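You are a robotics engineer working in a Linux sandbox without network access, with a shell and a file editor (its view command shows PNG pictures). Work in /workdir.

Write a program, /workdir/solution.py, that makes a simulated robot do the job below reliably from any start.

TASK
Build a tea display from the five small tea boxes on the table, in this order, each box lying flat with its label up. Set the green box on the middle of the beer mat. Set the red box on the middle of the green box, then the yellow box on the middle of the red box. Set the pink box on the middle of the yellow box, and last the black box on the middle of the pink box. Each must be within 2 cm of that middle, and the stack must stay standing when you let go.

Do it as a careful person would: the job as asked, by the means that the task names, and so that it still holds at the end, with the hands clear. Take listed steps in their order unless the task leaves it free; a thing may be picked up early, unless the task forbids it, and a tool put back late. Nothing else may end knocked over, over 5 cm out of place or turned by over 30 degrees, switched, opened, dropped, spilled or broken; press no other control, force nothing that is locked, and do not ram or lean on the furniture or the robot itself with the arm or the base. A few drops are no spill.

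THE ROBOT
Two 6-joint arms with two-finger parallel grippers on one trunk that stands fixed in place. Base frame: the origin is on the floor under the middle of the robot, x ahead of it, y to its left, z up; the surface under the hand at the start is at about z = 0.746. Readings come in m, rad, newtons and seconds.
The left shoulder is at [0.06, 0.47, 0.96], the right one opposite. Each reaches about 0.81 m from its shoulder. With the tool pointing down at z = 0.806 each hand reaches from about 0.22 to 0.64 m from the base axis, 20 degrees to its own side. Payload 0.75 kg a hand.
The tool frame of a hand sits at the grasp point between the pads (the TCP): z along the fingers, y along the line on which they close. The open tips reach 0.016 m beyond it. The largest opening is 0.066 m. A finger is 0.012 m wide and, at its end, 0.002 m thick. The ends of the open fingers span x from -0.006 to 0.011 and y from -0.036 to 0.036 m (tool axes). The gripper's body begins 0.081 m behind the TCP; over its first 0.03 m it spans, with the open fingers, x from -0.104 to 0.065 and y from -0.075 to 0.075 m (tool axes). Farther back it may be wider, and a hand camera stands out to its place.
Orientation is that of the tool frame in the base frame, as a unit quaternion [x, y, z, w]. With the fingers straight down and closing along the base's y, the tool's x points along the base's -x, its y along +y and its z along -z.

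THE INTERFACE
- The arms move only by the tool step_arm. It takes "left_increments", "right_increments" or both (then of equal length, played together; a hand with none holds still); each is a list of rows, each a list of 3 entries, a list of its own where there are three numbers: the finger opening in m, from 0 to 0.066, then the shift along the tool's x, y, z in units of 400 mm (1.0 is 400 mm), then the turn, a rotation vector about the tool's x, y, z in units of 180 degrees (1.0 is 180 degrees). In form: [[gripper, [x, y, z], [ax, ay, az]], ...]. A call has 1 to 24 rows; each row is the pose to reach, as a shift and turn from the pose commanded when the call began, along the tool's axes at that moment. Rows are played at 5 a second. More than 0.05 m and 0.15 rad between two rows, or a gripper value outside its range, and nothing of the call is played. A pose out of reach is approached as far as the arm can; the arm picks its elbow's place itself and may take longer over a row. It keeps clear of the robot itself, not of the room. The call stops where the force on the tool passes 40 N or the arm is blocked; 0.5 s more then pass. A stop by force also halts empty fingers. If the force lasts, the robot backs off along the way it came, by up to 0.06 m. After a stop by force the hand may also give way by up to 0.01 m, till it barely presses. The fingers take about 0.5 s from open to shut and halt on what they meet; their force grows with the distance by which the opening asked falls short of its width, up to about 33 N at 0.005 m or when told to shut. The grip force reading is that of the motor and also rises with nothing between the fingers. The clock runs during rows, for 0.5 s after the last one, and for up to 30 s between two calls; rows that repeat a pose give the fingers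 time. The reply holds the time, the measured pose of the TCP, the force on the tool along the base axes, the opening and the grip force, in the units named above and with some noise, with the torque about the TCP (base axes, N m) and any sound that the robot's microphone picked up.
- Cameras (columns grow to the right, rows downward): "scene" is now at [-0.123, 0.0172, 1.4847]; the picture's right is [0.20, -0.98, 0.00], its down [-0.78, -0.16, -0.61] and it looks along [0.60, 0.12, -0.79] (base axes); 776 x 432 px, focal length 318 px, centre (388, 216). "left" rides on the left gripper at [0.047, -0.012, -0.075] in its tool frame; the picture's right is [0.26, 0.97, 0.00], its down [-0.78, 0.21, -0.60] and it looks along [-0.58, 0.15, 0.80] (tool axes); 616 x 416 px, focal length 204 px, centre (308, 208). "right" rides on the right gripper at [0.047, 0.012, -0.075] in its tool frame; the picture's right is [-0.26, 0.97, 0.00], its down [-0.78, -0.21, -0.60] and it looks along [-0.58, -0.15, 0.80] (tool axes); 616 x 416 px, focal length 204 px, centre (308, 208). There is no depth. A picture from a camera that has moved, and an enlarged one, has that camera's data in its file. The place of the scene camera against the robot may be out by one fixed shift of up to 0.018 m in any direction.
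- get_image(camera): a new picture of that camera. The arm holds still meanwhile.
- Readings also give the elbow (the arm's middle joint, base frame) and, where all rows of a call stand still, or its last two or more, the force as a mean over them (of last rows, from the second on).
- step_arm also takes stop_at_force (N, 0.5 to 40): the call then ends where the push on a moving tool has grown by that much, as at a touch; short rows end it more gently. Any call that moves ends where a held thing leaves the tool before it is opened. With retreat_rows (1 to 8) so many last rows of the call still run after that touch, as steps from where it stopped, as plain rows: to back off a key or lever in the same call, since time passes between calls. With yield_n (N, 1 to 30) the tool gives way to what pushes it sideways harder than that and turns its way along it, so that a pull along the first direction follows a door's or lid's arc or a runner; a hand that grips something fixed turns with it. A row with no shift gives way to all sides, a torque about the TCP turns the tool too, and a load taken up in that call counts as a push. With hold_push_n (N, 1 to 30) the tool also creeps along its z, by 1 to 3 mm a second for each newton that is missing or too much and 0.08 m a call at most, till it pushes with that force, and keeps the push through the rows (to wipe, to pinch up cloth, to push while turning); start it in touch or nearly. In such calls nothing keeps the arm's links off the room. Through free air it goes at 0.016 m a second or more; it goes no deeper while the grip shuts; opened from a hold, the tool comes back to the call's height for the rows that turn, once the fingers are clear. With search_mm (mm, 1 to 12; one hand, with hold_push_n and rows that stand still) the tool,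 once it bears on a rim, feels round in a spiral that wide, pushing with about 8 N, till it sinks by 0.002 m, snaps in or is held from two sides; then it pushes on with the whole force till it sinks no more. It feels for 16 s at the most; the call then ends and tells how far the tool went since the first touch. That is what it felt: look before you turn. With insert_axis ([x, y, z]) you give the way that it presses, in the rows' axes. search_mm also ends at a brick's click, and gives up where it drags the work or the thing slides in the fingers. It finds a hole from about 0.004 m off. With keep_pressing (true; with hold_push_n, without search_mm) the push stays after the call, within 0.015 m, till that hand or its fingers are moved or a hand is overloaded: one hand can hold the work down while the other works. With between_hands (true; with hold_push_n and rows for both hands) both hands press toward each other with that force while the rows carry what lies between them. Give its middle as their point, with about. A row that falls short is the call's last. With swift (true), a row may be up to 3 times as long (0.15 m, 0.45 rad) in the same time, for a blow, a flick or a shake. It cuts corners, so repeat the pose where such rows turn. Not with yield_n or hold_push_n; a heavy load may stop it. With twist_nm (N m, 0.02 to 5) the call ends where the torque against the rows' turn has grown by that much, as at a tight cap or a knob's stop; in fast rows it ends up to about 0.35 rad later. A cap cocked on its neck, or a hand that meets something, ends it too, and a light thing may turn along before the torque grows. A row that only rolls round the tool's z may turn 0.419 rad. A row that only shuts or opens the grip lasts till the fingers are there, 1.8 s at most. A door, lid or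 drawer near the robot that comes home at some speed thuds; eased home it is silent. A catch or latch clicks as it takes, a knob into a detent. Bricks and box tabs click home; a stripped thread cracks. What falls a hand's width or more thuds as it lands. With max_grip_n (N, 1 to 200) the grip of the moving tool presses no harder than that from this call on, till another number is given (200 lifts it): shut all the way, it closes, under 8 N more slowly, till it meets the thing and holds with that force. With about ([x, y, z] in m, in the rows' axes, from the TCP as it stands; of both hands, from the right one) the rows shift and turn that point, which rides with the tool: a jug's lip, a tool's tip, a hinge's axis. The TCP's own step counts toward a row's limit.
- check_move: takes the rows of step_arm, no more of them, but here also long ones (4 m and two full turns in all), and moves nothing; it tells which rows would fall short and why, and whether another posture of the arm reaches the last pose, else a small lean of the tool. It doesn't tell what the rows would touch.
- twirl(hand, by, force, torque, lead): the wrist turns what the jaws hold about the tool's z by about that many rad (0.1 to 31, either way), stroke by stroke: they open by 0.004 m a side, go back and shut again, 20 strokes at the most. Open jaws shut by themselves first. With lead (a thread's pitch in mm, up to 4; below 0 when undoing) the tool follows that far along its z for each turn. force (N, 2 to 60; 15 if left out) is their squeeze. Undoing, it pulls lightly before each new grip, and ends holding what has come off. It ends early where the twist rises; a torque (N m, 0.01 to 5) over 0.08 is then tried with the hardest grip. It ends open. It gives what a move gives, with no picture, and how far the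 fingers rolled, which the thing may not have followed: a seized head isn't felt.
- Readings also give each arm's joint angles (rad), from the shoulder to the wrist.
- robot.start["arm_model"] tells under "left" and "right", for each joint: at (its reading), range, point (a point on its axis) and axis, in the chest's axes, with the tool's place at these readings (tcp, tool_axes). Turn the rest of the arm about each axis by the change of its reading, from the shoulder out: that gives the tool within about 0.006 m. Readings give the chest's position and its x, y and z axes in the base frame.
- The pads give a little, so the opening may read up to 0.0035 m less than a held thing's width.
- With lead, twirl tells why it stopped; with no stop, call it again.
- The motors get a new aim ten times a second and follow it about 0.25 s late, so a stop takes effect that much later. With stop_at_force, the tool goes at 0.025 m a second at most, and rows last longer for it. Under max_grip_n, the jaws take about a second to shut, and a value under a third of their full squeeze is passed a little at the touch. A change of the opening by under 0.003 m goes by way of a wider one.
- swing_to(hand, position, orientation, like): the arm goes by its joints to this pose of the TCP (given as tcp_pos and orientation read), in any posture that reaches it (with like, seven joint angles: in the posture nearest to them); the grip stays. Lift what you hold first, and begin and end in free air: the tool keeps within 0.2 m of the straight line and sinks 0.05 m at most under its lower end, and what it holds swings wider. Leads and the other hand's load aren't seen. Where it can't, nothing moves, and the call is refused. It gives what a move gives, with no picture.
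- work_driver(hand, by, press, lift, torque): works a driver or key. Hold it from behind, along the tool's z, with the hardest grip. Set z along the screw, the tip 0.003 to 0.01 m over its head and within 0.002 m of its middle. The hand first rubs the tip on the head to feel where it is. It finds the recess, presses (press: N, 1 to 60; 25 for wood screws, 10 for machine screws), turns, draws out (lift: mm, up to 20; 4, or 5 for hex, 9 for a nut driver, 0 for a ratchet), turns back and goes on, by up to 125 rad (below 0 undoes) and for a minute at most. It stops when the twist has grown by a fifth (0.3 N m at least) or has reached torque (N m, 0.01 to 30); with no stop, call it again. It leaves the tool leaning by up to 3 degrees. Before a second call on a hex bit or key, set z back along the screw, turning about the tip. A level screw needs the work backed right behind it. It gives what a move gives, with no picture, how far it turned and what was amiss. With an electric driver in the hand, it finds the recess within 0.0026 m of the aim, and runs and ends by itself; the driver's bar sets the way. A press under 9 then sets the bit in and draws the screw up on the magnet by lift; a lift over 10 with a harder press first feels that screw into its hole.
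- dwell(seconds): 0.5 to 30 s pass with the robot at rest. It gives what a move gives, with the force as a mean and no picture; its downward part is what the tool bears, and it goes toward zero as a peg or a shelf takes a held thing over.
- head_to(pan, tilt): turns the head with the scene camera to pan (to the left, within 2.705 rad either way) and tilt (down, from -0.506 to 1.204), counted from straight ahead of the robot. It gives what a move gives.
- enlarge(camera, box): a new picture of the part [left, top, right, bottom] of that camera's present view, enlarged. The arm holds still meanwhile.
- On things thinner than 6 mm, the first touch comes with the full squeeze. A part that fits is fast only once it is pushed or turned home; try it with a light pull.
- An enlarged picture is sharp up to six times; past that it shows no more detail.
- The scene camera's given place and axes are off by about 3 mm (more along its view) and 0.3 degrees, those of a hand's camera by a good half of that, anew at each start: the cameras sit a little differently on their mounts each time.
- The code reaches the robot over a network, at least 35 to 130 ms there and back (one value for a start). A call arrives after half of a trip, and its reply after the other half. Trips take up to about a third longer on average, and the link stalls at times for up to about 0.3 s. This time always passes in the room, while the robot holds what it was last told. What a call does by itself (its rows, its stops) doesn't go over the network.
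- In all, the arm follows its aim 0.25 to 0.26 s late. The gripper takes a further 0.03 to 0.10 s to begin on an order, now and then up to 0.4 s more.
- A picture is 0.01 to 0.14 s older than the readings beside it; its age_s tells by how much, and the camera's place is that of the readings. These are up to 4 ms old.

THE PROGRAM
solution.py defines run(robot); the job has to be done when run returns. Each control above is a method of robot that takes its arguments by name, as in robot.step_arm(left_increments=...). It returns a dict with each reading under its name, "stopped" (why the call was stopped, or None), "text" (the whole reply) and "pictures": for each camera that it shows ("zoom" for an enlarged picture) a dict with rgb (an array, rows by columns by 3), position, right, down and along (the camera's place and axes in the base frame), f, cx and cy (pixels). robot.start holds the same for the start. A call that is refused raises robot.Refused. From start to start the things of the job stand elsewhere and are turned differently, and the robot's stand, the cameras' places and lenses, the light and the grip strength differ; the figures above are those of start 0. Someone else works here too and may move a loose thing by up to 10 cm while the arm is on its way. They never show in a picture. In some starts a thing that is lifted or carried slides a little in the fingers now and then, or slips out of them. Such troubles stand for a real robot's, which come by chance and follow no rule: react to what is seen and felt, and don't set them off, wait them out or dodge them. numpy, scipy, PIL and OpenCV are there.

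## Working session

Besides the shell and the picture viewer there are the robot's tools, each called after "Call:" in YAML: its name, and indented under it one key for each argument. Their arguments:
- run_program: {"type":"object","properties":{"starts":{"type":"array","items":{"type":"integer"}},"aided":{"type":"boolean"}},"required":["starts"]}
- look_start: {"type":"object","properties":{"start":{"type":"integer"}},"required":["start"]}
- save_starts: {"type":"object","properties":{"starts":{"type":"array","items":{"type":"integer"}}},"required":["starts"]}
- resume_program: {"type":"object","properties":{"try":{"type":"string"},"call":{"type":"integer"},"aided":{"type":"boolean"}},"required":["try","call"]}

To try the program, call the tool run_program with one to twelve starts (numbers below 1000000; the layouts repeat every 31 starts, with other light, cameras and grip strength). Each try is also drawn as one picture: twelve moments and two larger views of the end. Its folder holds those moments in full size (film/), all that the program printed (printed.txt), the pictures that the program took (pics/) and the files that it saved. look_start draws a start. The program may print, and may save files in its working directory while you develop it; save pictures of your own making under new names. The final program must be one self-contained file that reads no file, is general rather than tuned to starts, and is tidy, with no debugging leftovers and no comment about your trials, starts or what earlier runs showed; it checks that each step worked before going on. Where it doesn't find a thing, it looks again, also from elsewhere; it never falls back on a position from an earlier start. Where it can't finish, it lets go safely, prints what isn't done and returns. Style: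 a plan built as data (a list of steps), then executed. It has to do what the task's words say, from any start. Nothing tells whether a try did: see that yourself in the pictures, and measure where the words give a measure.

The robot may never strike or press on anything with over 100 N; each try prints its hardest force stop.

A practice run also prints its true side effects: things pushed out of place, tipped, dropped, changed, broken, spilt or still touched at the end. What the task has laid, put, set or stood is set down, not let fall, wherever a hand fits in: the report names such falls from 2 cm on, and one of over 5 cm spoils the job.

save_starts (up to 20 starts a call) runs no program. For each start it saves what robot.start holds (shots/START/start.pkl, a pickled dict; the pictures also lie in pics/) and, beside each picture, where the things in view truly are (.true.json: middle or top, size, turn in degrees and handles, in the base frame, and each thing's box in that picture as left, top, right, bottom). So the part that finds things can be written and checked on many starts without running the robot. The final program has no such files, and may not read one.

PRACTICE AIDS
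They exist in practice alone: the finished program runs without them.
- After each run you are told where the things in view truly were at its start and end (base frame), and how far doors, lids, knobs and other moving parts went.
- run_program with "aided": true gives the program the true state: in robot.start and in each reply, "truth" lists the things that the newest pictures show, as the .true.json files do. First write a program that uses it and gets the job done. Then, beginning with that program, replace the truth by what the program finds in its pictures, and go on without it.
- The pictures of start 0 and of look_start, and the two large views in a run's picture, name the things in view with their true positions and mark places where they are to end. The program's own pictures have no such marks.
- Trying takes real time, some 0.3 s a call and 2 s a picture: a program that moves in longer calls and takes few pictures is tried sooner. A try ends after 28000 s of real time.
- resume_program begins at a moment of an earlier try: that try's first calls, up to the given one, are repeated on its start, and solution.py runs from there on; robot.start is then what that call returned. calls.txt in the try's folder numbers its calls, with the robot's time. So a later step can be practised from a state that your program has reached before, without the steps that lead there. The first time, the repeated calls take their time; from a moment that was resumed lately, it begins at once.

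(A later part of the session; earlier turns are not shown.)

View /workdir/dev/m1.png

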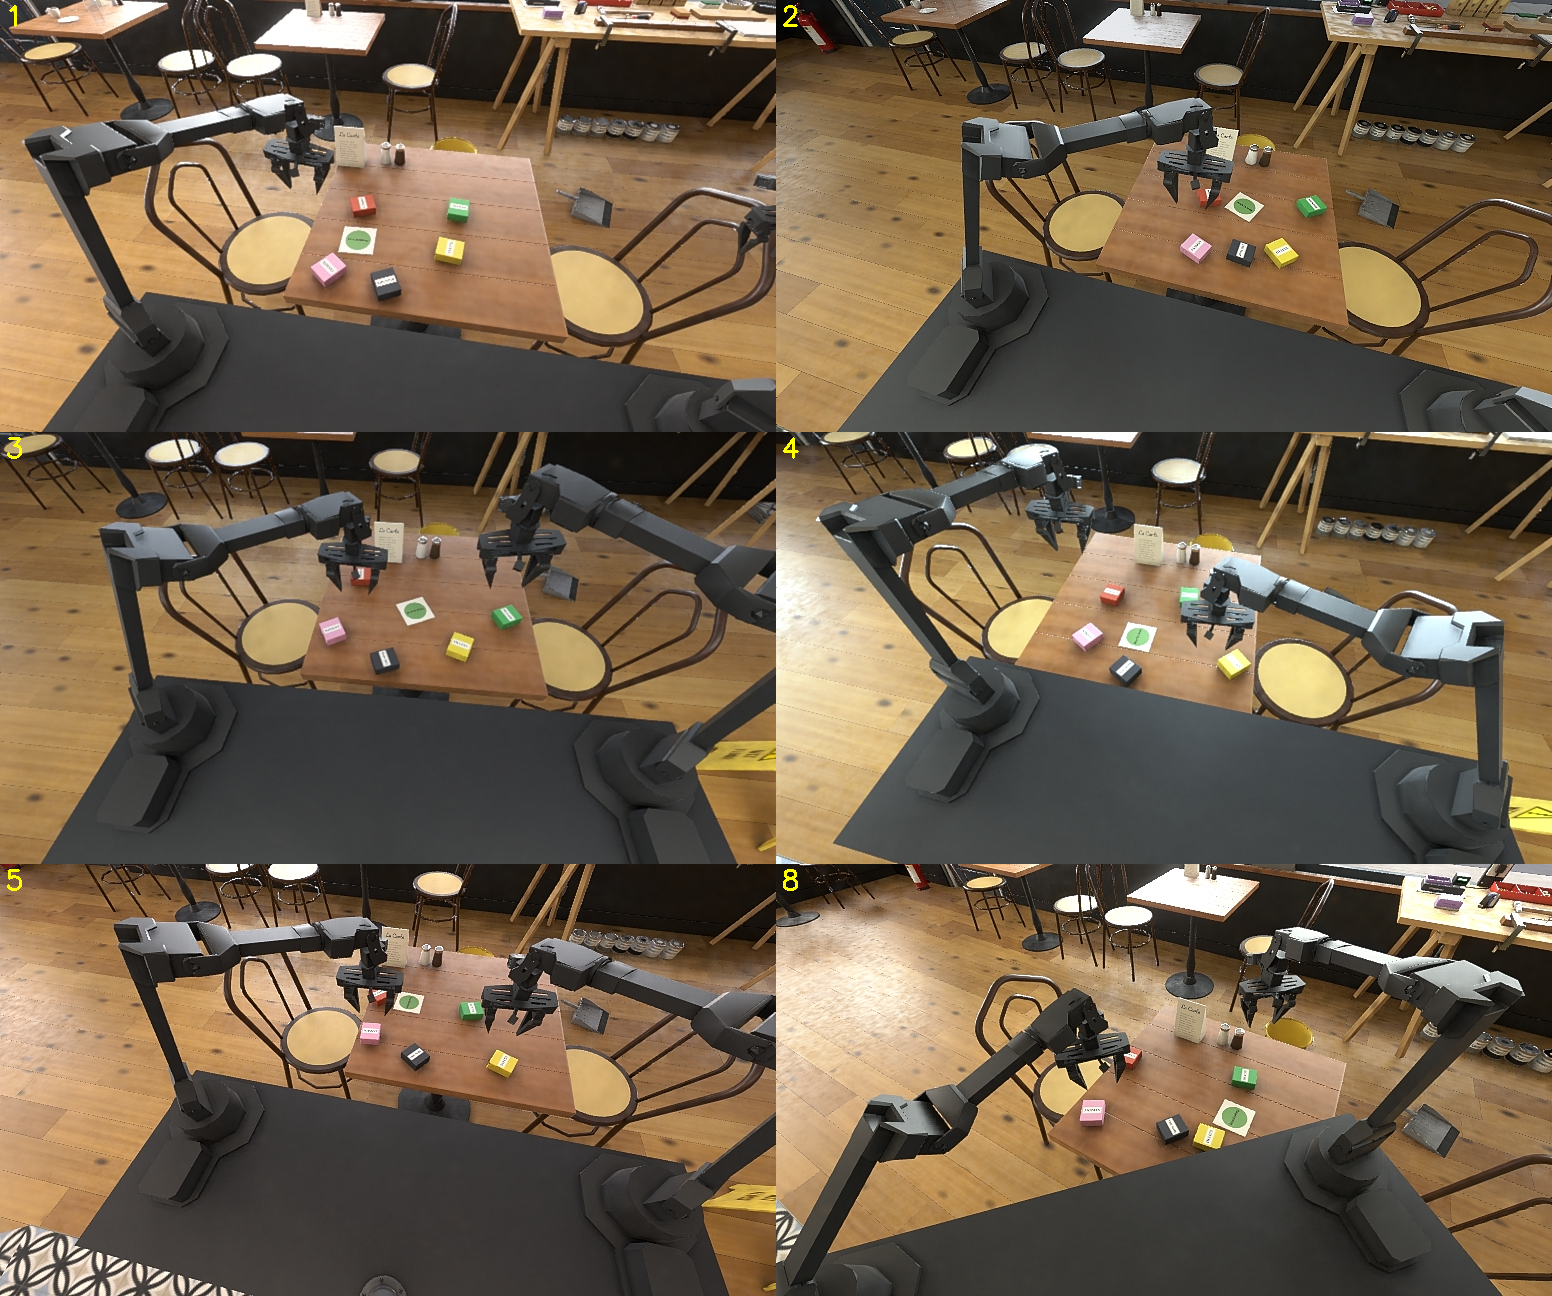

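View /workdir/dev/m2.png

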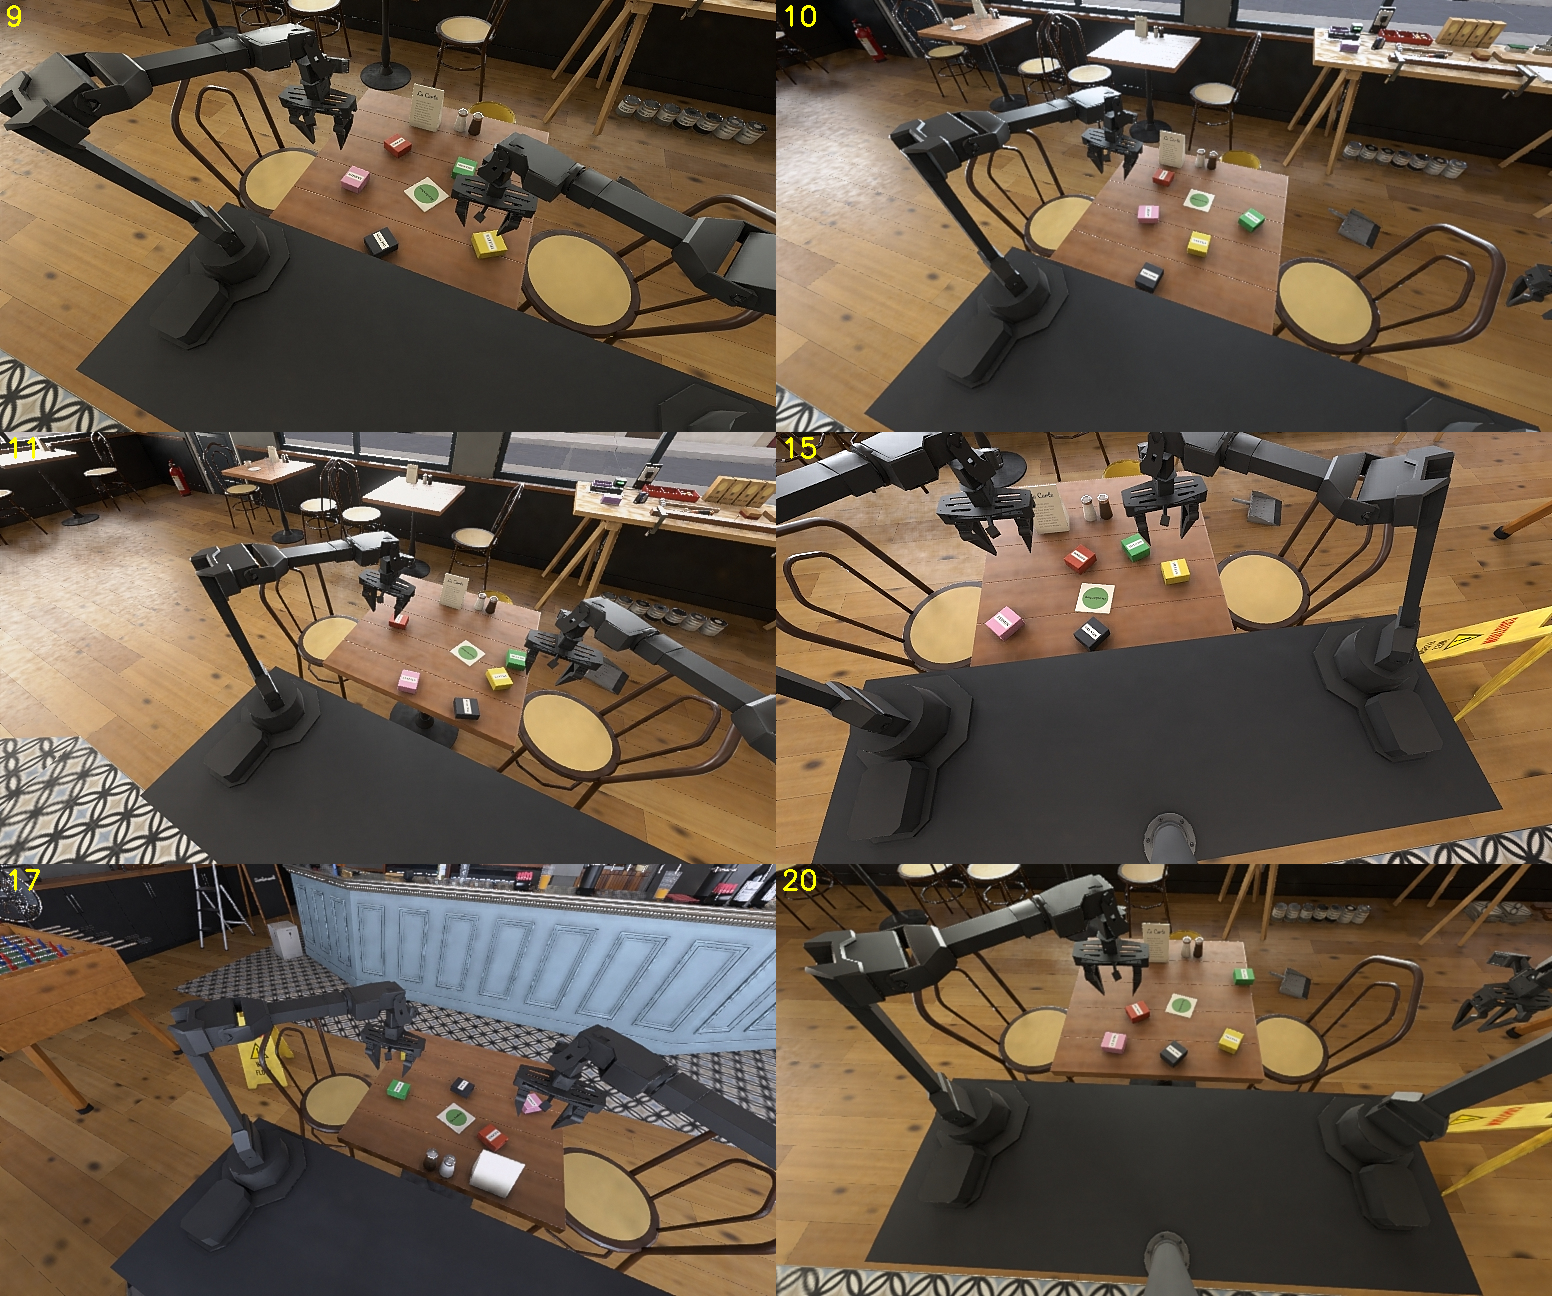

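```bash
cd /workdir; cat > dev/common.py <<'E'
import pickle, json, numpy as np
NAMES={'mint packet':'green','rooibos packet':'red','linden packet':'yellow','jasmine packet':'pink','black tea packet':'black','beer mat':'mat'}
def start(i): return pickle.load(open(f'/workdir/shots/{i}/start.pkl','rb'))
def truth(i):
    th={}
    for c in ['scene','left','right']:
        for t in json.load(open(f'/workdir/shots/{i}/pics/000_{c}.true.json'))['things']: th[NAMES.get(t['name'],t['name'])]=t
    return th
E
cat > dev/reach.py <<'E'
from common import *
from scipy.spatial.transform import Rotation as Rot
s=start(0)
for h in ['left','right']:
    m=s['arm_model'][h]; P=np.array(m['point']); A=np.array(m['axis'])
    print(h,np.linalg.norm(P[3]-P[1]),np.linalg.norm(P[5]-P[3]),np.linalg.norm(np.array(m['tcp'])-P[5]))
    # zero pose
    R=np.eye(3); t=np.zeros(3)
    for j in range(7):
        if j==2: continue
        print(j,np.round(R@P[j]+t,4),np.round(R@A[j],3))
        Rj=Rot.from_rotvec(A[j]/np.linalg.norm(A[j])*-m['at'][j]).as_matrix()
        t=t+R@(P[j]-Rj@P[j]); R=R@Rj
    print('tcp',R@m['tcp']+t, np.round(R@np.array(m['tool_axes']).T,3))
SH={'L':np.array([.06,.47,.96]),'R':np.array([.06,-.47,.96])}
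def need(p,d,sh,lim=0.595):
    for th in range(0,70,1):
        w=np.array(p)-0.2*np.array([np.sin(np.radians(th))*np.cos(d),np.sin(np.radians(th))*np.sin(d),-np.cos(np.radians(th))])
        if np.linalg.norm(w-sh)<lim: return th
    return 99
for i in range(31):
    T=truth(i); out=f'{i:2d} '
    m=T['mat']['centre']
    out+='mat '+' '.join(f"{k}{need([m[0],m[1],.9],np.arctan2(m[1]-sh[1],m[0]-sh[0]),sh):2d}" for k,sh in SH.items())
    for c in ['green','red','yellow','pink','black']:
        p=T[c]['centre']; y=np.radians(T[c]['yaw']+90)
        r=[min(need(p,y,sh),need(p,y+np.pi,sh)) for sh in SH.values()]
        out+=f' | {c[:3]} L{r[0]:2d} R{r[1]:2d}'+('*' if min(r)>40 else ' ')
    print(out)
E
cd dev; python3 reach.py
```

```text
left 0.3058307701981604 0.3000014333299093 0.1997228830154422
0 [ 0.06   0.47  -0.048] [ 0.  0. -1.]
1 [0.06 0.47 0.  ] [0. 1. 0.]
3 [0.1196 0.47   0.3   ] [0. 1. 0.]
4 [0.1195 0.47   0.4999] [-0.  0. -1.]
5 [0.1196 0.47   0.6   ] [-0.  1. -0.]
6 [0.1196 0.47   0.7047] [-0. -0. -1.]
tcp [0.11953212 0.47000045 0.79969042] [[ 1.     0.001 -0.001]
 [-0.001  1.     0.   ]
 [ 0.001 -0.     1.   ]]
right 0.30580330279445966 0.3000148829641623 0.19970913849896804
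0 [ 0.06   -0.47   -0.0481] [0. 0. 1.]
1 [ 0.06 -0.47  0.  ] [-0.  1.  0.]
3 [ 0.1196 -0.47    0.2999] [-0.  1.  0.]
4 [ 0.1195 -0.47    0.5   ] [0. 0. 1.]
5 [ 0.1195 -0.4699  0.6   ] [-0.  1. -0.]
6 [ 0.1196 -0.47    0.7047] [ 0. -0.  1.]
tcp [ 0.11943174 -0.46995984  0.79967303] [[ 1.    -0.001 -0.001]
 [ 0.001  1.    -0.   ]
 [ 0.001 -0.     1.   ]]
 0 mat L99 R24 | gre L99 R99* | red L38 R 0  | yel L99 R 0  | pin L 3 R99  | bla L16 R 0 
 1 mat L 0 R66 | gre L99 R35  | red L 0 R99  | yel L32 R 0  | pin L 0 R99  | bla L 0 R10 
 2 mat L52 R29 | gre L99 R99* | red L28 R99  | yel L99 R 0  | pin L 0 R10  | bla L13 R 0 
 3 mat L28 R20 | gre L99 R 0  | red L53 R99* | yel L99 R 0  | pin L 0 R99  | bla L 0 R 0 
 4 mat L 0 R60 | gre L23 R99  | red L 0 R99  | yel L 9 R 0  | pin L 0 R99  | bla L 0 R39 
 5 mat L35 R99 | gre L99 R99* | red L99 R99* | yel L99 R 0  | pin L 0 R99  | bla L 0 R 4 
 6 mat L32 R99 | gre L99 R99* | red L14 R99  | yel L10 R 0  | pin L 0 R99  | bla L 0 R22 
 7 mat L28 R39 | gre L99 R 0  | red L35 R99  | yel L99 R 0  | pin L 0 R99  | bla L 0 R 2 
 8 mat L99 R 0 | gre L99 R 0  | red L99 R99* | yel L99 R 0  | pin L 0 R18  | bla L28 R 0 
 9 mat L 0 R54 | gre L23 R99  | red L 0 R99  | yel L 0 R 0  | pin L 0 R99  | bla L 0 R99 
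10 mat L19 R99 | gre L44 R99* | red L99 R99* | yel L 0 R99  | pin L 0 R99  | bla L 0 R99 
11 mat L26 R64 | gre L99 R34  | red L 0 R99  | yel L99 R 9  | pin L 0 R99  | bla L 0 R 0 
12 mat L25 R99 | gre L64 R99* | red L 0 R99  | yel L12 R 0  | pin L 0 R99  | bla L 0 R99 
13 mat L 0 R39 | gre L99 R30  | red L99 R54* | yel L99 R 0  | pin L 0 R99  | bla L 3 R 0 
14 mat L12 R99 | gre L29 R99  | red L99 R99* | yel L 0 R 0  | pin L 0 R99  | bla L 0 R99 
15 mat L 0 R27 | gre L99 R23  | red L 0 R99  | yel L36 R 0  | pin L 0 R99  | bla L 0 R27 
16 mat L32 R28 | gre L99 R99* | red L 0 R99  | yel L29 R 0  | pin L 2 R99  | bla L 0 R 0 
17 mat L 8 R29 | gre L 0 R99  | red L99 R 0  | yel L44 R99* | pin L99 R99* | bla L99 R99*
18 mat L28 R54 | gre L99 R99* | red L 0 R99  | yel L99 R 0  | pin L 0 R99  | bla L 0 R25 
19 mat L45 R21 | gre L99 R 0  | red L 0 R99  | yel L99 R 0  | pin L 0 R99  | bla L99 R 0 
20 mat L35 R25 | gre L99 R99* | red L 0 R99  | yel L99 R 0  | pin L 0 R50  | bla L 0 R 0 
21 mat L19 R99 | gre L99 R 5  | red L 0 R99  | yel L 0 R21  | pin L 0 R50  | bla L 0 R99 
22 mat L35 R99 | gre L42 R99* | red L 0 R99  | yel L99 R 0  | pin L 0 R99  | bla L 0 R99 
23 mat L49 R33 | gre L99 R21  | red L99 R61* | yel L99 R 0  | pin L99 R 0  | bla L99 R 0 
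24 mat L16 R99 | gre L99 R25  | red L18 R99  | yel L 0 R 0  | pin L 0 R99  | bla L 0 R37 
25 mat L23 R99 | gre L99 R99* | red L 0 R99  | yel L29 R 0  | pin L 0 R99  | bla L 0 R25 
26 mat L21 R15 | gre L99 R99* | red L 0 R99  | yel L29 R 0  | pin L 0 R99  | bla L 0 R 0 
27 mat L 0 R99 | gre L99 R14  | red L 0 R99  | yel L35 R 0  | pin L 0 R99  | bla L 0 R 0 
28 mat L23 R17 | gre L99 R34  | red L22 R99  | yel L99 R 0  | pin L 0 R99  | bla L 0 R99 
29 mat L23 R99 | gre L99 R 0  | red L 0 R99  | yel L27 R 0  | pin L 0 R99  | bla L 0 R 0 
30 mat L52 R 0 | gre L99 R 0  | red L99 R99* | yel L99 R 0  | pin L 0 R11  | bla L49 R 0 
```

```bash
cd /workdir/dev; cat > ov.py <<'E'
from common import *
import cv2
def proj(c,P):
    d=np.asarray(P)-c['position']; z=d@c['along']
    return np.stack([c['cx']+c['f']*(d@c['right'])/z,c['cy']+c['f']*(d@c['down'])/z],-1)
ims=[]
for i,cam in [(0,'right'),(4,'right'),(15,'left'),(3,'left')]:
    s=start(i); c=s['pictures'][cam]; im=cv2.resize(c['rgb'][:,:,::-1],None,fx=1.5,fy=1.5,interpolation=cv2.INTER_CUBIC)
    for n,t in truth(i).items():
        y=np.radians(t['yaw']); R=np.array([[np.cos(y),-np.sin(y),0],[np.sin(y),np.cos(y),0],[0,0,1]])
        P=np.array([[1,1,1],[1,-1,1],[-1,-1,1],[-1,1,1]])*np.array(t['size'])/2@R.T+t['centre']
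        uv=(proj(c,P)+.5)*1.5
        cv2.polylines(im,[uv.astype(np.int32)],True,(255,255,0),1)
        cv2.line(im,tuple(uv.mean(0).astype(int)),tuple(uv[:2].mean(0).astype(int)),(0,0,255),1)
    ims.append(im)
cv2.imwrite('ov.png',np.vstack([np.hstack(ims[:2]),np.hstack(ims[2:])]))
E
python3 ov.py
```

```text
(no output)
```

View /workdir/dev/ov.png

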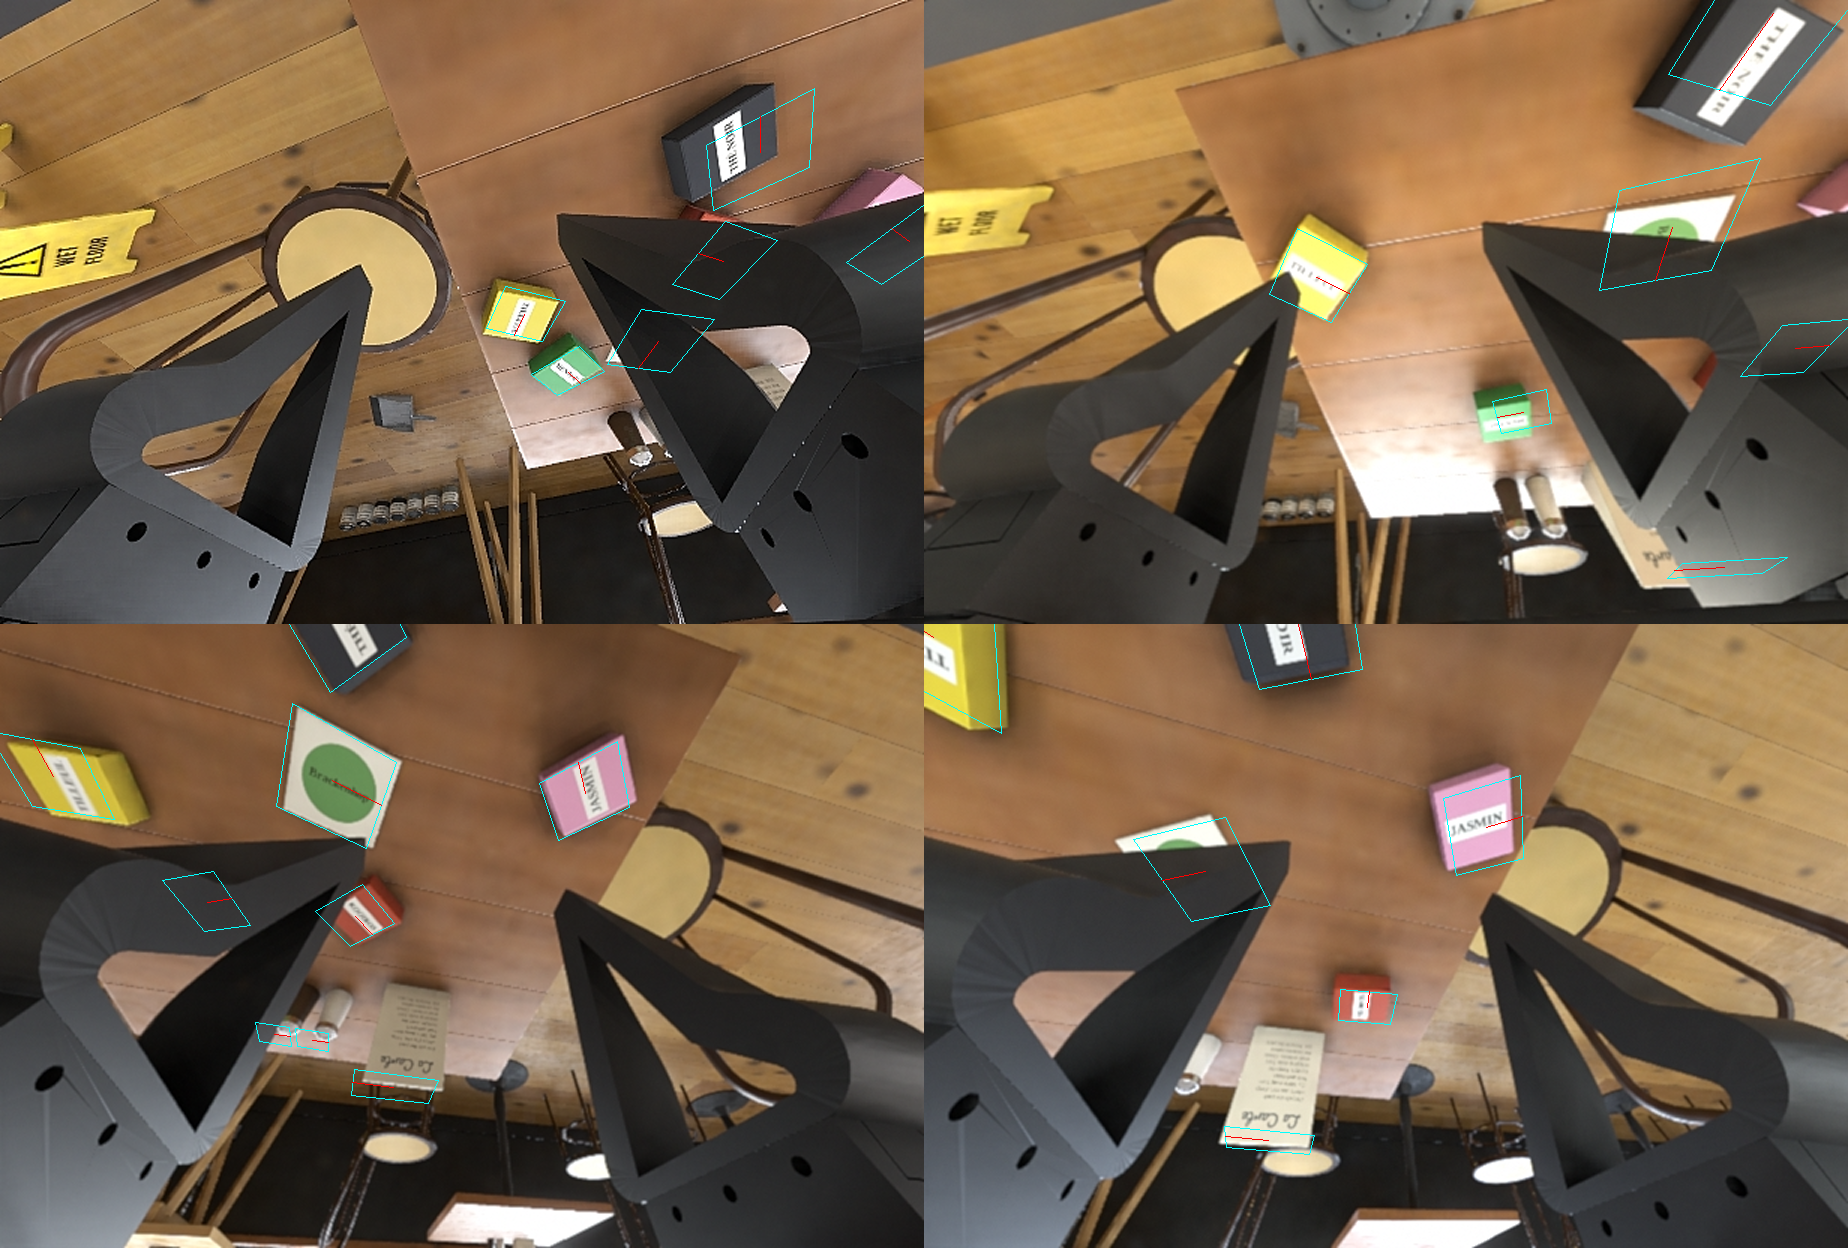

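```bash
cd /workdir; cat > dev/explib.py <<'E'
import numpy as np, pickle, os, time
from scipy.spatial.transform import Rotation as Rot
LOG=[]
def slim(r):
    return r
def call(robot,name,tag=None,**kw):
    r=getattr(robot,name)(**kw)
    LOG.append((tag,name,kw,r))
    return r
def save(name='log.pkl'):
    pickle.dump(LOG,open(name,'wb'))
def toolR(head,lean=0.0):
    # head: direction (rad) in which the tool leans / camera looks
    R0=np.diag([-1.,1,-1])
    return Rot.from_euler('z',head).as_matrix()@Rot.from_euler('y',-lean).as_matrix()@R0
class Hand:
    def __init__(s,robot,name):
        s.robot=robot; s.name=name; s.r=robot.start; s.grip=0.066
        s.p,s.R=s.read()
    def read(s):
        return np.array(s.r[s.name+'_tcp_pos']),Rot.from_quat(s.r[s.name+'_orientation']).as_matrix()
    def report(s,tag=''):
        p,R=s.read()
        print(tag,s.name,'t',s.r['time'],'cmd',np.round(s.p,4),'err mm',np.round((p-s.p)*1e3,1),'rot deg',np.round(np.degrees(Rot.from_matrix(R@s.R.T).as_rotvec()),2),'F',s.r[s.name+'_wrist_force'],'w',s.r[s.name+'_gripper_width'],s.r[s.name+'_gripper_force'],'stop',s.r['stopped'],list(s.r.get('pictures',{})))
    def swing(s,p,R,tag='swing',**kw):
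        s.r=call(s.robot,'swing_to',tag,hand=s.name,position=list(map(float,p)),orientation=Rot.from_matrix(R).as_quat().tolist(),**kw)
        s.p,s.R=np.array(p,float),R; s.report(tag)
    def move(s,p,R=None,grip=None,step=0.04,rstep=0.12,hold=0,tag='move',**kw):
        R=s.R if R is None else R
        if grip is not None: s.grip=grip
        d=s.R.T@(np.array(p)-s.p); w=Rot.from_matrix(s.R.T@R).as_rotvec()
        n=int(max(1,np.ceil(np.linalg.norm(d)/step),np.ceil(np.linalg.norm(w)/rstep)))
        if n+hold>24:
            s.move(s.p+s.R@d/2,s.R@Rot.from_rotvec(w/2).as_matrix(),step=step,rstep=rstep,tag=tag,**kw)
            return s.move(p,R,step=step,rstep=rstep,hold=hold,tag=tag,**kw)
        rows=[[s.grip,(d*min(1,k/n)/0.4).tolist(),(w*min(1,k/n)/np.pi).tolist()] for k in range(1,n+1+hold)]
        s.r=call(s.robot,'step_arm',tag,**{s.name+'_increments':rows},**kw)
        s.p,s.R=np.array(p,float),R; s.report(tag)
        return s.r
E
cat > dev/exp1.py <<'E'
def run(robot):
    print(os.getcwd(), [a for a in dir(robot) if not a.startswith('_')])
    print(robot.start.get('truth'))
    LOG.append(('start','start',{},robot.start))
    L,R=Hand(robot,'left'),Hand(robot,'right')
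    try:
        L.swing([0.30,0.52,1.05],toolR(0)); print(L.r['text'])
        R.swing([0.30,-0.52,1.05],toolR(0))
        r=call(robot,'head_to','head',pan=0.0,tilt=0.85); print(r['text'], list(r.get('pictures',{})))
        r=call(robot,'get_image','scene',camera='scene'); print(r['text'])
        r=call(robot,'enlarge','scenezoom',camera='scene',box=[238,120,538,320]); print(r['text'])
        z=r['pictures']['zoom']; print({k:(v if k!='rgb' else v.shape) for k,v in z.items()})
        r=call(robot,'enlarge','scenezoom2',camera='scene',box=[380,180,480,260]); 
        z=r['pictures']['zoom']; print({k:(v if k!='rgb' else v.shape) for k,v in z.items()})
        r=call(robot,'enlarge','scenezoom3',camera='scene',box=[380,180,420,260]); 
        z=r['pictures']['zoom']; print({k:(v if k!='rgb' else v.shape) for k,v in z.items()})
        # yellow at .515,-.282 yaw -31 -> long axis 59
        h=np.radians(59)
        R.move([0.515,-0.282,0.90],toolR(h)); print(R.r['text'])
        call(robot,'get_image','y90',camera='right')
        for z in [0.85,0.82,0.80]:
            R.move([0.515,-0.282,z],step=0.02)
            call(robot,'get_image',f'y{z}',camera='right')
        r=call(robot,'enlarge','yzoom',camera='right',box=[158,60,458,260]); 
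        z=r['pictures']['zoom']; print({k:(v if k!='rgb' else v.shape) for k,v in z.items()})
        base=R.p.copy(); y=R.R[:,1]
        for d in [1,2,3,4,6,8,10,8,6,4,2,0,-2,-4,-6]:
            R.move(base+y*d*1e-3,tag=f'y{d}')
            if d in (4,10,0,-6): call(robot,'get_image',f'ys{d}',camera='right')
        R.r=call(robot,'dwell','dwell',seconds=3); R.report('dwell')
        R.move([0.515,-0.282,0.90],grip=0.0,hold=3)
        call(robot,'get_image','closed',camera='right')
        R.move(R.p,grip=0.066,hold=3)
        # red at .499,-.085 yaw -122 -> long axis -32 / 148
        h=np.radians(-32)
        R.move([0.495,-0.09,0.85],toolR(h)); call(robot,'get_image','red',camera='right')
        # mat
        h=np.arctan2(0.35,0.563)
        R.move([0.56,-0.16,0.90],toolR(h,np.radians(28))); call(robot,'get_image','mat0',camera='right')
        R.move([0.623,-0.12,0.85],toolR(h,np.radians(28))); call(robot,'get_image','mat1',camera='right')
        R.move([0.623,-0.12,0.80],toolR(h,np.radians(28))); call(robot,'get_image','mat2',camera='right')
        r=call(robot,'enlarge','scenezoom4',camera='scene',box=[338,100,538,260]); 
        call(robot,'get_image','scene2',camera='scene')
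        r=call(robot,'check_move','chk',right_increments=[[0.066,[0,0,0.05],[0,0,0]],[0.066,[-0.3,0,0.05],[0,0,0]]]); print(r)
        R.move([0.56,-0.16,0.92],toolR(h,np.radians(28)))
    finally:
        save()
E
cat dev/explib.py dev/exp1.py > solution.py
```

```text
(no output)
```

Call:
run_program:
  starts: [0]
  aided: true

```text
start 0: the program ran to its end; ended at 42 s after 52 calls; force stops 0; side effects: none; picture: runs/003_start0/film.png
truly, at the start (base frame, m): mint packet middle [0.621, -0.241, 0.76], turned 29.0 degrees; beer mat middle [0.623, -0.12, 0.747], turned -24.0 degrees; rooibos packet middle [0.499, -0.085, 0.76], turned -122.0 degrees; linden packet middle [0.515, -0.282, 0.76], turned -31.0 degrees; jasmine packet middle [0.52, 0.077, 0.76], turned -130.0 degrees; black tea packet middle [0.402, -0.079, 0.76], turned -164.0 degrees
truly, at the end (base frame, m): mint packet middle [0.621, -0.241, 0.76], turned 29.0 degrees; beer mat middle [0.623, -0.12, 0.747], turned -24.0 degrees; rooibos packet middle [0.499, -0.085, 0.76], turned -122.0 degrees; linden packet middle [0.516, -0.283, 0.76], turned -31.0 degrees; jasmine packet middle [0.52, 0.077, 0.76], turned -130.0 degrees; black tea packet middle [0.402, -0.079, 0.76], turned -164.0 degrees; pepper pot middle [0.79, -0.167, 0.785], turned 90.0 degrees; salt cellar middle [0.79, -0.117, 0.785], turned 90.0 degrees; table menu middle [0.77, 0.003, 0.816], turned -90.0 degrees
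.9  ] err mm [ -4.3  -1.9 -24.7] rot deg [-1.21  2.61 -0.02] F [8.0, 2.9, -5.7] w 0.066 0.0 stop None []
move right t 34.6 cmd [ 0.495 -0.09   0.85 ] err mm [-1.5 -4.4 -8. ] rot deg [-0.61  0.77  0.31] F [-24.7, -23.7, -1.1] w 0.066 0.0 stop None []
move right t 37.5 cmd [ 0.56 -0.16  0.9 ] err mm [ -4.7  -1.7 -28.4] rot deg [-1.94  2.7   0.05] F [21.1, 14.4, -2.7] w 0.066 0.1 stop None []
move right t 38.8 cmd [ 0.623 -0.12   0.85 ] err mm [-5.4 -3.6 -9. ] rot deg [-0.72  0.97  0.1 ] F [-25.5, -15.7, 1.1] w 0.066 0.0 stop None []
move right t 39.9 cmd [ 0.623 -0.12   0.8  ] err mm [-2.6 -1.9 -3.7] rot deg [-0.56  0.52 -0.01] F [6.8, 5.0, 4.4] w 0.066 0.1 stop None []
{'stopped': None, 'text': 'right hand would fall short: row 2 (row 2: joint 2 at its end (1 is at the shoulder); short by 0.095 m and 0.0 rad; no clear posture reaches the last pose from here)', 'right hand would fall short': 'row 2 (row 2: joint 2 at its end (1 is at the shoulder); short by 0.095 m and 0.0 rad; no clear posture reaches the last pose from here)', 'truth': [{'name': 'mint packet', 'centre': [0.621, -0.241, 0.76], 'size': [0.06, 0.07, 0.028], 'yaw': 29.0, 'tilt': 0, 'foot_top_z': [0.746, 0.774]}, {'name': 'beer mat', 'centre': [0.623, -0.12, 0.747], 'size': [0.095, 0.095, 0.003], 'yaw': -24.0, 'tilt': 0, 'foot_top_z': [0.746, 0.749]}, {'name': 'rooibos packet', 'centre': [0.499, -0.085, 0.76], 'size': [0.06, 0.07, 0.028], 'yaw': -122.0, 'tilt': 0, 'foot_top_z': [0.746, 0.774]}, {'name': 'linden packet', 'centre': [0.516, -0.283, 0.76], 'size': [0.06, 0.07, 0.028], 'yaw': -31.0, 'tilt': 0, 'foot_top_z': [0.746, 0.774]}, {'name': 'jasmine packet', 'centre': [0.52, 0.077, 0.76], 'size': [0.06, 0.07, 0.028], 'yaw': -130.0, 'tilt': 0, 'foot_top_z': [0.746, 0.774]}, {'name': 'black tea packet', 'centre':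 [0.402, -0.079, 0.76], 'size': [0.06, 0.07, 0.028], 'yaw': -164.0, 'tilt': 0, 'foot_top_z': [0.746, 0.774]}, {'name': 'salt cellar', 'centre': [0.79, -0.117, 0.785], 'size': [0.042, 0.042, 0.078], 'yaw': 90.0, 'tilt': 0, 'foot_top_z': [0.746, 0.824]}, {'name': 'pepper pot', 'centre': [0.79, -0.167, 0.785], 'size': [0.042, 0.042, 0.078], 'yaw': 90.0, 'tilt': 0, 'foot_top_z': [0.746, 0.824]}, {'name': 'table menu', 'centre': [0.77, 0.003, 0.816], 'size': [0.1, 0.06, 0.14], 'yaw': -90.0, 'tilt': 0, 'foot_top_z': [0.746, 0.886]}], 'pictures': {}}
move right t 41.7 cmd [ 0.56 -0.16  0.92] err mm [ -1.7  -0.2 -26.4] rot deg [-1.22  1.92  0.05] F [19.6, 11.6, -4.3] w 0.066 0.1 stop None []
```

```bash
cd /workdir/runs/003_start0; ls . pics film; cat calls.txt | head -20; cut -c1-330 printed.txt
```

```text
.:
calls.txt
film
film.png
log.pkl
pics
printed.txt
solution.py

film:
00_0s.png
01_5s.png
02_10s.png
03_10s.png
04_15s.png
05_21s.png
06_28s.png
07_35s.png
08_40s.png
09_40s.png
10_40s.png
11_42s.png

pics:
000_left.json
000_left.png
000_right.json
000_right.png
000_scene.json
000_scene.png
004_scene.json
004_scene.png
005_zoom.json
005_zoom.png
006_zoom.json
006_zoom.png
007_zoom.json
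007_zoom.png
009_right.json
009_right.png
011_right.json
011_right.png
014_right.json
014_right.png
016_right.json
016_right.png
017_zoom.json
017_zoom.png
022_right.json
022_right.png
027_right.json
027_right.png
031_right.json
031_right.png
035_right.json
035_right.png
039_right.json
039_right.png
043_right.json
043_right.png
047_right.json
047_right.png
049_right.json
049_right.png
051_right.json
051_right.png
054_right.json
054_right.png
055_zoom.json
055_zoom.png
056_scene.json
056_scene.png
1 2.1 s swing_to
2 3.7 s swing_to
3 4.9 s head_to
4 5.0 s get_image
5 5.1 s enlarge
6 5.2 s enlarge
7 5.3 s enlarge
8 7.8 s step_arm
9 7.9 s get_image
10 9.1 s step_arm
11 9.2 s get_image
12 10.2 s step_arm
13 10.3 s get_image
14 11.1 s step_arm
15 11.2 s get_image
16 11.3 s enlarge
17 12.1 s step_arm
18 12.9 s step_arm
19 13.7 s step_arm
20 14.5 s step_arm
/workdir/runs/003_start0 ['Refused', 'start']
[{'name': 'mint packet', 'centre': [0.621, -0.241, 0.76], 'size': [0.06, 0.07, 0.028], 'yaw': 29.0, 'tilt': 0, 'foot_top_z': [0.746, 0.774]}, {'name': 'beer mat', 'centre': [0.623, -0.12, 0.747], 'size': [0.095, 0.095, 0.003], 'yaw': -24.0, 'tilt': 0, 'foot_top_z': [0.746, 0.749]}, {'name': 'rooibos packet', 'centre': [0.499, -0
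swing left t 2.1 cmd [0.3  0.52 1.05] err mm [ 1.9 -0.5 -4.9] rot deg [-0.34  1.26  0.  ] F [12.1, 0.4, 6.5] w 0.0661 0.1 stop None []
time: 2.1
left_tcp_pos: [0.3019, 0.5195, 1.0451]
left_orientation: [0.0, 1.0, -0.003, -0.011]
left_wrist_force: [12.1, 0.4, 6.5]
left_ft_torque: [-0.15, 0.36, 0.07]
left_gripper_width: 0.0661
left_gripper_force: 0.1
left_joint angles: [-0.202, -0.353, 0.0, 1.981, 0.002, 1.538, -0.204]
left_elbow: [0.0126, 0.4601, 1.2585]
right_tcp_pos: [0.3465, -0.308, 0.972]
right_orientation: [-0.001, 1.0, -0.003, -0.003]
right_wrist_force: [0.3, 1.3, 0.8]
right_ft_torque: [-0.23, 0.23, 0.0]
right_gripper_width: 0.066
right_gripper_force: 0.2
right_joint angles: [0.515, -0.049, 0.0, 1.927, -0.002, 1.272, 0.513]
right_elbow: [0.0976, -0.4482, 1.2646]
chest position: [0.0001, -0.0, 0.9598]
chest axes: [[1.0, 0.0001, 0.0], [-0.0001, 1.0, 0.0], [0.0, 0.0, 1.0]]
head pan, tilt: [0.201, 0.915]
swing right t 3.7 cmd [ 0.3  -0.52  1.05] err mm [ 4.   0.4 -5.4] rot deg [0.   0.92 0.11] F [14.7, -2.2, 4.4] w 0.066 0.1 stop None []
time: 4.9
left_tcp_pos: [0.3011, 0.5198, 1.0445]
left_orientation: [-0.001, 1.0, -0.004, -0.012]
left_wrist_force: [10.5, 0.8, 3.8]
left_ft_torque: [-0.12, 0.3, 0.05]
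left_gripper_width: 0.0661
left_gripper_force: 0.1
left_joint angles: [-0.206, -0.354, 0.0, 1.984, 0.002, 1.538, -0.204]
left_elbow: [0.0126, 0.4601, 1.2585]
right_tcp_pos: [0.3031, -0.5207, 1.0446]
right_orientation: [-0.001, 1.0, 0.0, -0.009]
right_wrist_force: [12.9, -1.0, 4.0]
right_ft_torque: [-0.21, -0.39, -0.04]
right_gripper_width: 0.066
right_gripper_force: 0.1
right_joint angles: [-0.202, -0.353, 0.0, 1.983, -0.003, 1.529, -0.204]
right_elbow: [0.0092, -0.4599, 1.2627]
chest position: [0.0001, -0.0, 0.9598]
chest axes: [[1.0, 0.0, 0.0], [0.0, 1.0, 0.0], [0.0, 0.0, 1.0]]
head pan, tilt: [0.0, 0.852] []
taken
2.16 times; it has an f, cx and cy of its own
{'position': array([-1.1700e-01,  1.0000e-04,  1.4902e+00]), 'right': array([ 6.e-04, -1.e+00,  0.e+00]), 'down': array([-7.521e-01, -5.000e-04, -6.590e-01]), 'along': array([ 6.590e-01,  4.000e-04, -7.521e-01]), 'f': 686.5, 'cx': 388.0, 'cy': 207.4, 'age_s': 0.101, 'rgb': (432, 776, 3)}
{'position': array([-1.1700e-01,  1.0000e-04,  1.4902e+00]), 'right': array([ 6.e-04, -1.e+00,  0.e+00]), 'down': array([-7.521e-01, -5.000e-04, -6.590e-01]), 'along': array([ 6.590e-01,  4.000e-04, -7.521e-01]), 'f': 1716.2, 'cx': 161.2, 'cy': 194.4, 'age_s': 0.112, 'rgb': (432, 776, 3)}
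{'position': array([-1.1700e-01,  1.0000e-04,  1.4902e+00]), 'right': array([ 6.e-04, -1.e+00,  0.e+00]), 'down': array([-7.521e-01, -5.000e-04, -6.590e-01]), 'along': array([ 6.590e-01,  4.000e-04, -7.521e-01]), 'f': 1716.2, 'cx': 323.2, 'cy': 194.4, 'age_s': 0.102, 'rgb': (432, 776, 3)}
move right t 7.8 cmd [ 0.515 -0.282  0.9  ] err mm [-4.3 -2.4 -7.2] rot deg [-0.41  0.95 -0.59] F [-18.8, -10.3, -1.6] w 0.066 0.2 stop None []
time: 7.8
left_tcp_pos: [0.3008, 0.5199, 1.0444]
left_orientation: [-0.001, 1.0, -0.004, -0.012]
left_wrist_force: [8.0, 1.2, 3.7]
left_ft_torque: [-0.11, 0.25, 0.03]
left_gripper_width: 0.0661
left_gripper_force: 0.0
left_joint angles: [-0.206, -0.356, 0.0, 1.986, 0.002, 1.538, -0.204]
left_elbow: [0.0135, 0.4566, 1.2622]
right_tcp_pos: [0.5107, -0.2844, 0.8928]
right_orientation: [-0.488, 0.873, 0.001, -0.009]
right_wrist_force: [-18.8, -10.3, -1.6]
right_ft_torque: [0.03, -0.36, -0.01]
right_gripper_width: 0.066
right_gripper_force: 0.2
right_joint angles: [0.391, 0.543, 0.0, 1.346, 0.0, 1.271, -0.63]
right_elbow: [0.2526, -0.394, 1.1869]
right joints allow a turn about the tool's z of: [3.665, -2.269]
chest position: [0.0001, -0.0, 0.9598]
chest axes: [[1.0, 0.0, 0.0], [0.0, 1.0, 0.0], [0.0, 0.0, 1.0]]
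head pan, tilt: [0.0, 0.852]
move right t 9.1 cmd [ 0.515 -0.282  0.85 ] err mm [-1.4 -0.6 -1.1] rot deg [-0.06  0.1  -0.18] F [4.7, 2.0, 6.5] w 0.066 0.1 stop None []
move right t 10.2 cmd [ 0.515 -0.282  0.82 ] err mm [-0.4 -0.7 -1.2] rot deg [-0.06  0.1  -0.18] F [4.1, 1.5, 4.9] w 0.066 0.2 stop None []
move right t 11.1 cmd [ 0.515 -0.282  0.8  ] err mm [-0.9 -0.9 -0.3] rot deg [-0.06  0.1  -0.18] F [5.7, 2.8, 5.5] w 0.066 0.0 stop None []
{'position': array([ 0.4789, -0.3159,  0.8743]), 'right': array([-6.945e-01,  7.195e-01,  1.000e-04]), 'down': array([0.5784, 0.5583, 0.5948]), 'along': array([ 0.4278,  0.4132, -0.8039]), 'f': 418.9, 'cx': 308.0, 'cy': 306.6, 'age_s': 0.118, 'rgb': (416, 616, 3)}
y1 right t 12.1 cmd [ 0.5141 -0.2815  0.8   ] err mm [-0.2 -1.5 -1.7] rot deg [-0.06  0.1  -0.18] F [4.3, 1.0, 6.0] w 0.066 0.1 stop None []
y2 right t 12.9 cmd [ 0.5133 -0.281   0.8   ] err mm [-1.  -2.8 -3.5] rot deg [-0.17  0.3  -0.18] F [7.1, 1.8, 4.4] w 0.066 0.0 stop None []
y3 right t 13.7 cmd [ 0.5124 -0.2805  0.8   ] err mm [-1.  -2.9 -4.2] rot deg [-0.13  0.46 -0.08] F [7.8, 1.8, 4.2] w 0.066 0.1 stop None []
y4 right t 14.5 cmd [ 0.5116 -0.2799  0.8   ] err mm [-1.2 -2.7 -5.1] rot deg [-0.13  0.46 -0.02] F [7.9, 3.0, 4.4] w 0.066 0.0 stop None []
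y6 right t 15.4 cmd [ 0.5099 -0.2789  0.8   ] err mm [-1.  -2.3 -6. ] rot deg [-0.18  0.56 -0.02] F [7.5, 2.0, 3.1] w 0.066 0.1 stop None []
y8 right t 16.2 cmd [ 0.5081 -0.2779  0.8   ] err mm [-1.7 -3.1 -7.6] rot deg [-0.35  0.85 -0.02] F [10.5, 4.3, 1.1] w 0.066 0.0 stop None []
y10 right t 17.1 cmd [ 0.5064 -0.2768  0.8   ] err mm [-1.9 -3.  -9. ] rot deg [-0.41  0.95 -0.02] F [10.1, 4.1, 0.7] w 0.066 0.1 stop None []
y8 right t 17.9 cmd [ 0.5081 -0.2779  0.8   ] err mm [-3.7 -1.9 -9.2] rot deg [-0.41  0.95 -0.02] F [0.5, 0.4, -0.5] w 0.066 0.0 stop None []
y6 right t 18.8 cmd [ 0.5099 -0.2789  0.8   ] err mm [-5.4 -0.9 -9.1] rot deg [-0.41  0.95 -0.02] F [-4.3, -1.9, 1.4] w 0.0659 0.2 stop None []
y4 right t 19.6 cmd [ 0.5116 -0.2799  0.8   ] err mm [-6.3 -1.4 -9. ] rot deg [-0.41  0.95 -0.02] F [-12.7, -4.1, 0.6] w 0.0659 0.0 stop None []
y2 right t 20.5 cmd [ 0.5133 -0.281   0.8   ] err mm [-5.8 -1.6 -7.6] rot deg [-0.3   0.75 -0.08] F [-17.7, -6.2, 1.4] w 0.066 0.1 stop None []
y0 right t 21.3 cmd [ 0.515 -0.282  0.8  ] err mm [-5.8 -0.8 -6.2] rot deg [-0.18  0.55 -0.08] F [-18.4, -7.0, 1.6] w 0.066 0.0 stop None []
y-2 right t 22.2 cmd [ 0.5167 -0.283   0.8   ] err mm [-5.2 -0.2 -5.8] rot deg [-0.18  0.55 -0.08] F [-20.1, -7.1, 2.2] w 0.066 0.0 stop None []
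y-4 right t 23.0 cmd [ 0.5184 -0.2841  0.8   ] err mm [-4.8 -0.  -5.2] rot deg [-0.18  0.56 -0.02] F [-18.7, -7.2, 2.2] w 0.066 0.0 stop None []
y-6 right t 23.8 cmd [ 0.5201 -0.2851  0.8   ] err mm [-5.4 -0.4 -5. ] rot deg [-0.18  0.56 -0.02] F [-19.7, -8.3, 2.2] w 0.066 0.1 stop None []
dwell right t 27.5 cmd [ 0.5201 -0.2851  0.8   ] err mm [-4.5 -0.4 -4.7] rot deg [-0.13  0.46 -0.08] F [-15.1, -5.6, 3.3] w 0.066 0.0 stop None []
move right t 29.3 cmd [ 0.515 -0.282  0.9  ] err mm [ -4.7  -2.7 -26.6] rot deg [-1.22  2.86  0.08] F [-1.9, -1.8, -8.4] w 0.0002 25.8 stop None []
move right t 31.2 cmd [ 0.515 -0.282  0.9  ] err mm [ -4.3  -1.9 -24.7] rot deg [-1.21  2.61 -0.02] F [8.0, 2.9, -5.7] w 0.066 0.0 stop None []
move right t 34.6 cmd [ 0.495 -0.09   0.85 ] err mm [-1.5 -4.4 -8. ] rot deg [-0.61  0.77  0.31] F [-24.7, -23.7, -1.1] w 0.066 0.0 stop None []
move right t 37.5 cmd [ 0.56 -0.16  0.9 ] err mm [ -4.7  -1.7 -28.4] rot deg [-1.94  2.7   0.05] F [21.1, 14.4, -2.7] w 0.066 0.1 stop None []
move right t 38.8 cmd [ 0.623 -0.12   0.85 ] err mm [-5.4 -3.6 -9. ] rot deg [-0.72  0.97  0.1 ] F [-25.5, -15.7, 1.1] w 0.066 0.0 stop None []
move right t 39.9 cmd [ 0.623 -0.12   0.8  ] err mm [-2.6 -1.9 -3.7] rot deg [-0.56  0.52 -0.01] F [6.8, 5.0, 4.4] w 0.066 0.1 stop None []
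{'stopped': None, 'text': 'right hand would fall short: row 2 (row 2: joint 2 at its end (1 is at the shoulder); short by 0.095 m and 0.0 rad; no clear posture reaches the last pose from here)', 'right hand would fall short': 'row 2 (row 2: joint 2 at its end (1 is at the shoulder); short by 0.095 m and 0.0 rad; no clear posture
move right t 41.7 cmd [ 0.56 -0.16  0.92] err mm [ -1.7  -0.2 -26.4] rot deg [-1.22  1.92  0.05] F [19.6, 11.6, -4.3] w 0.066 0.1 stop None []
```

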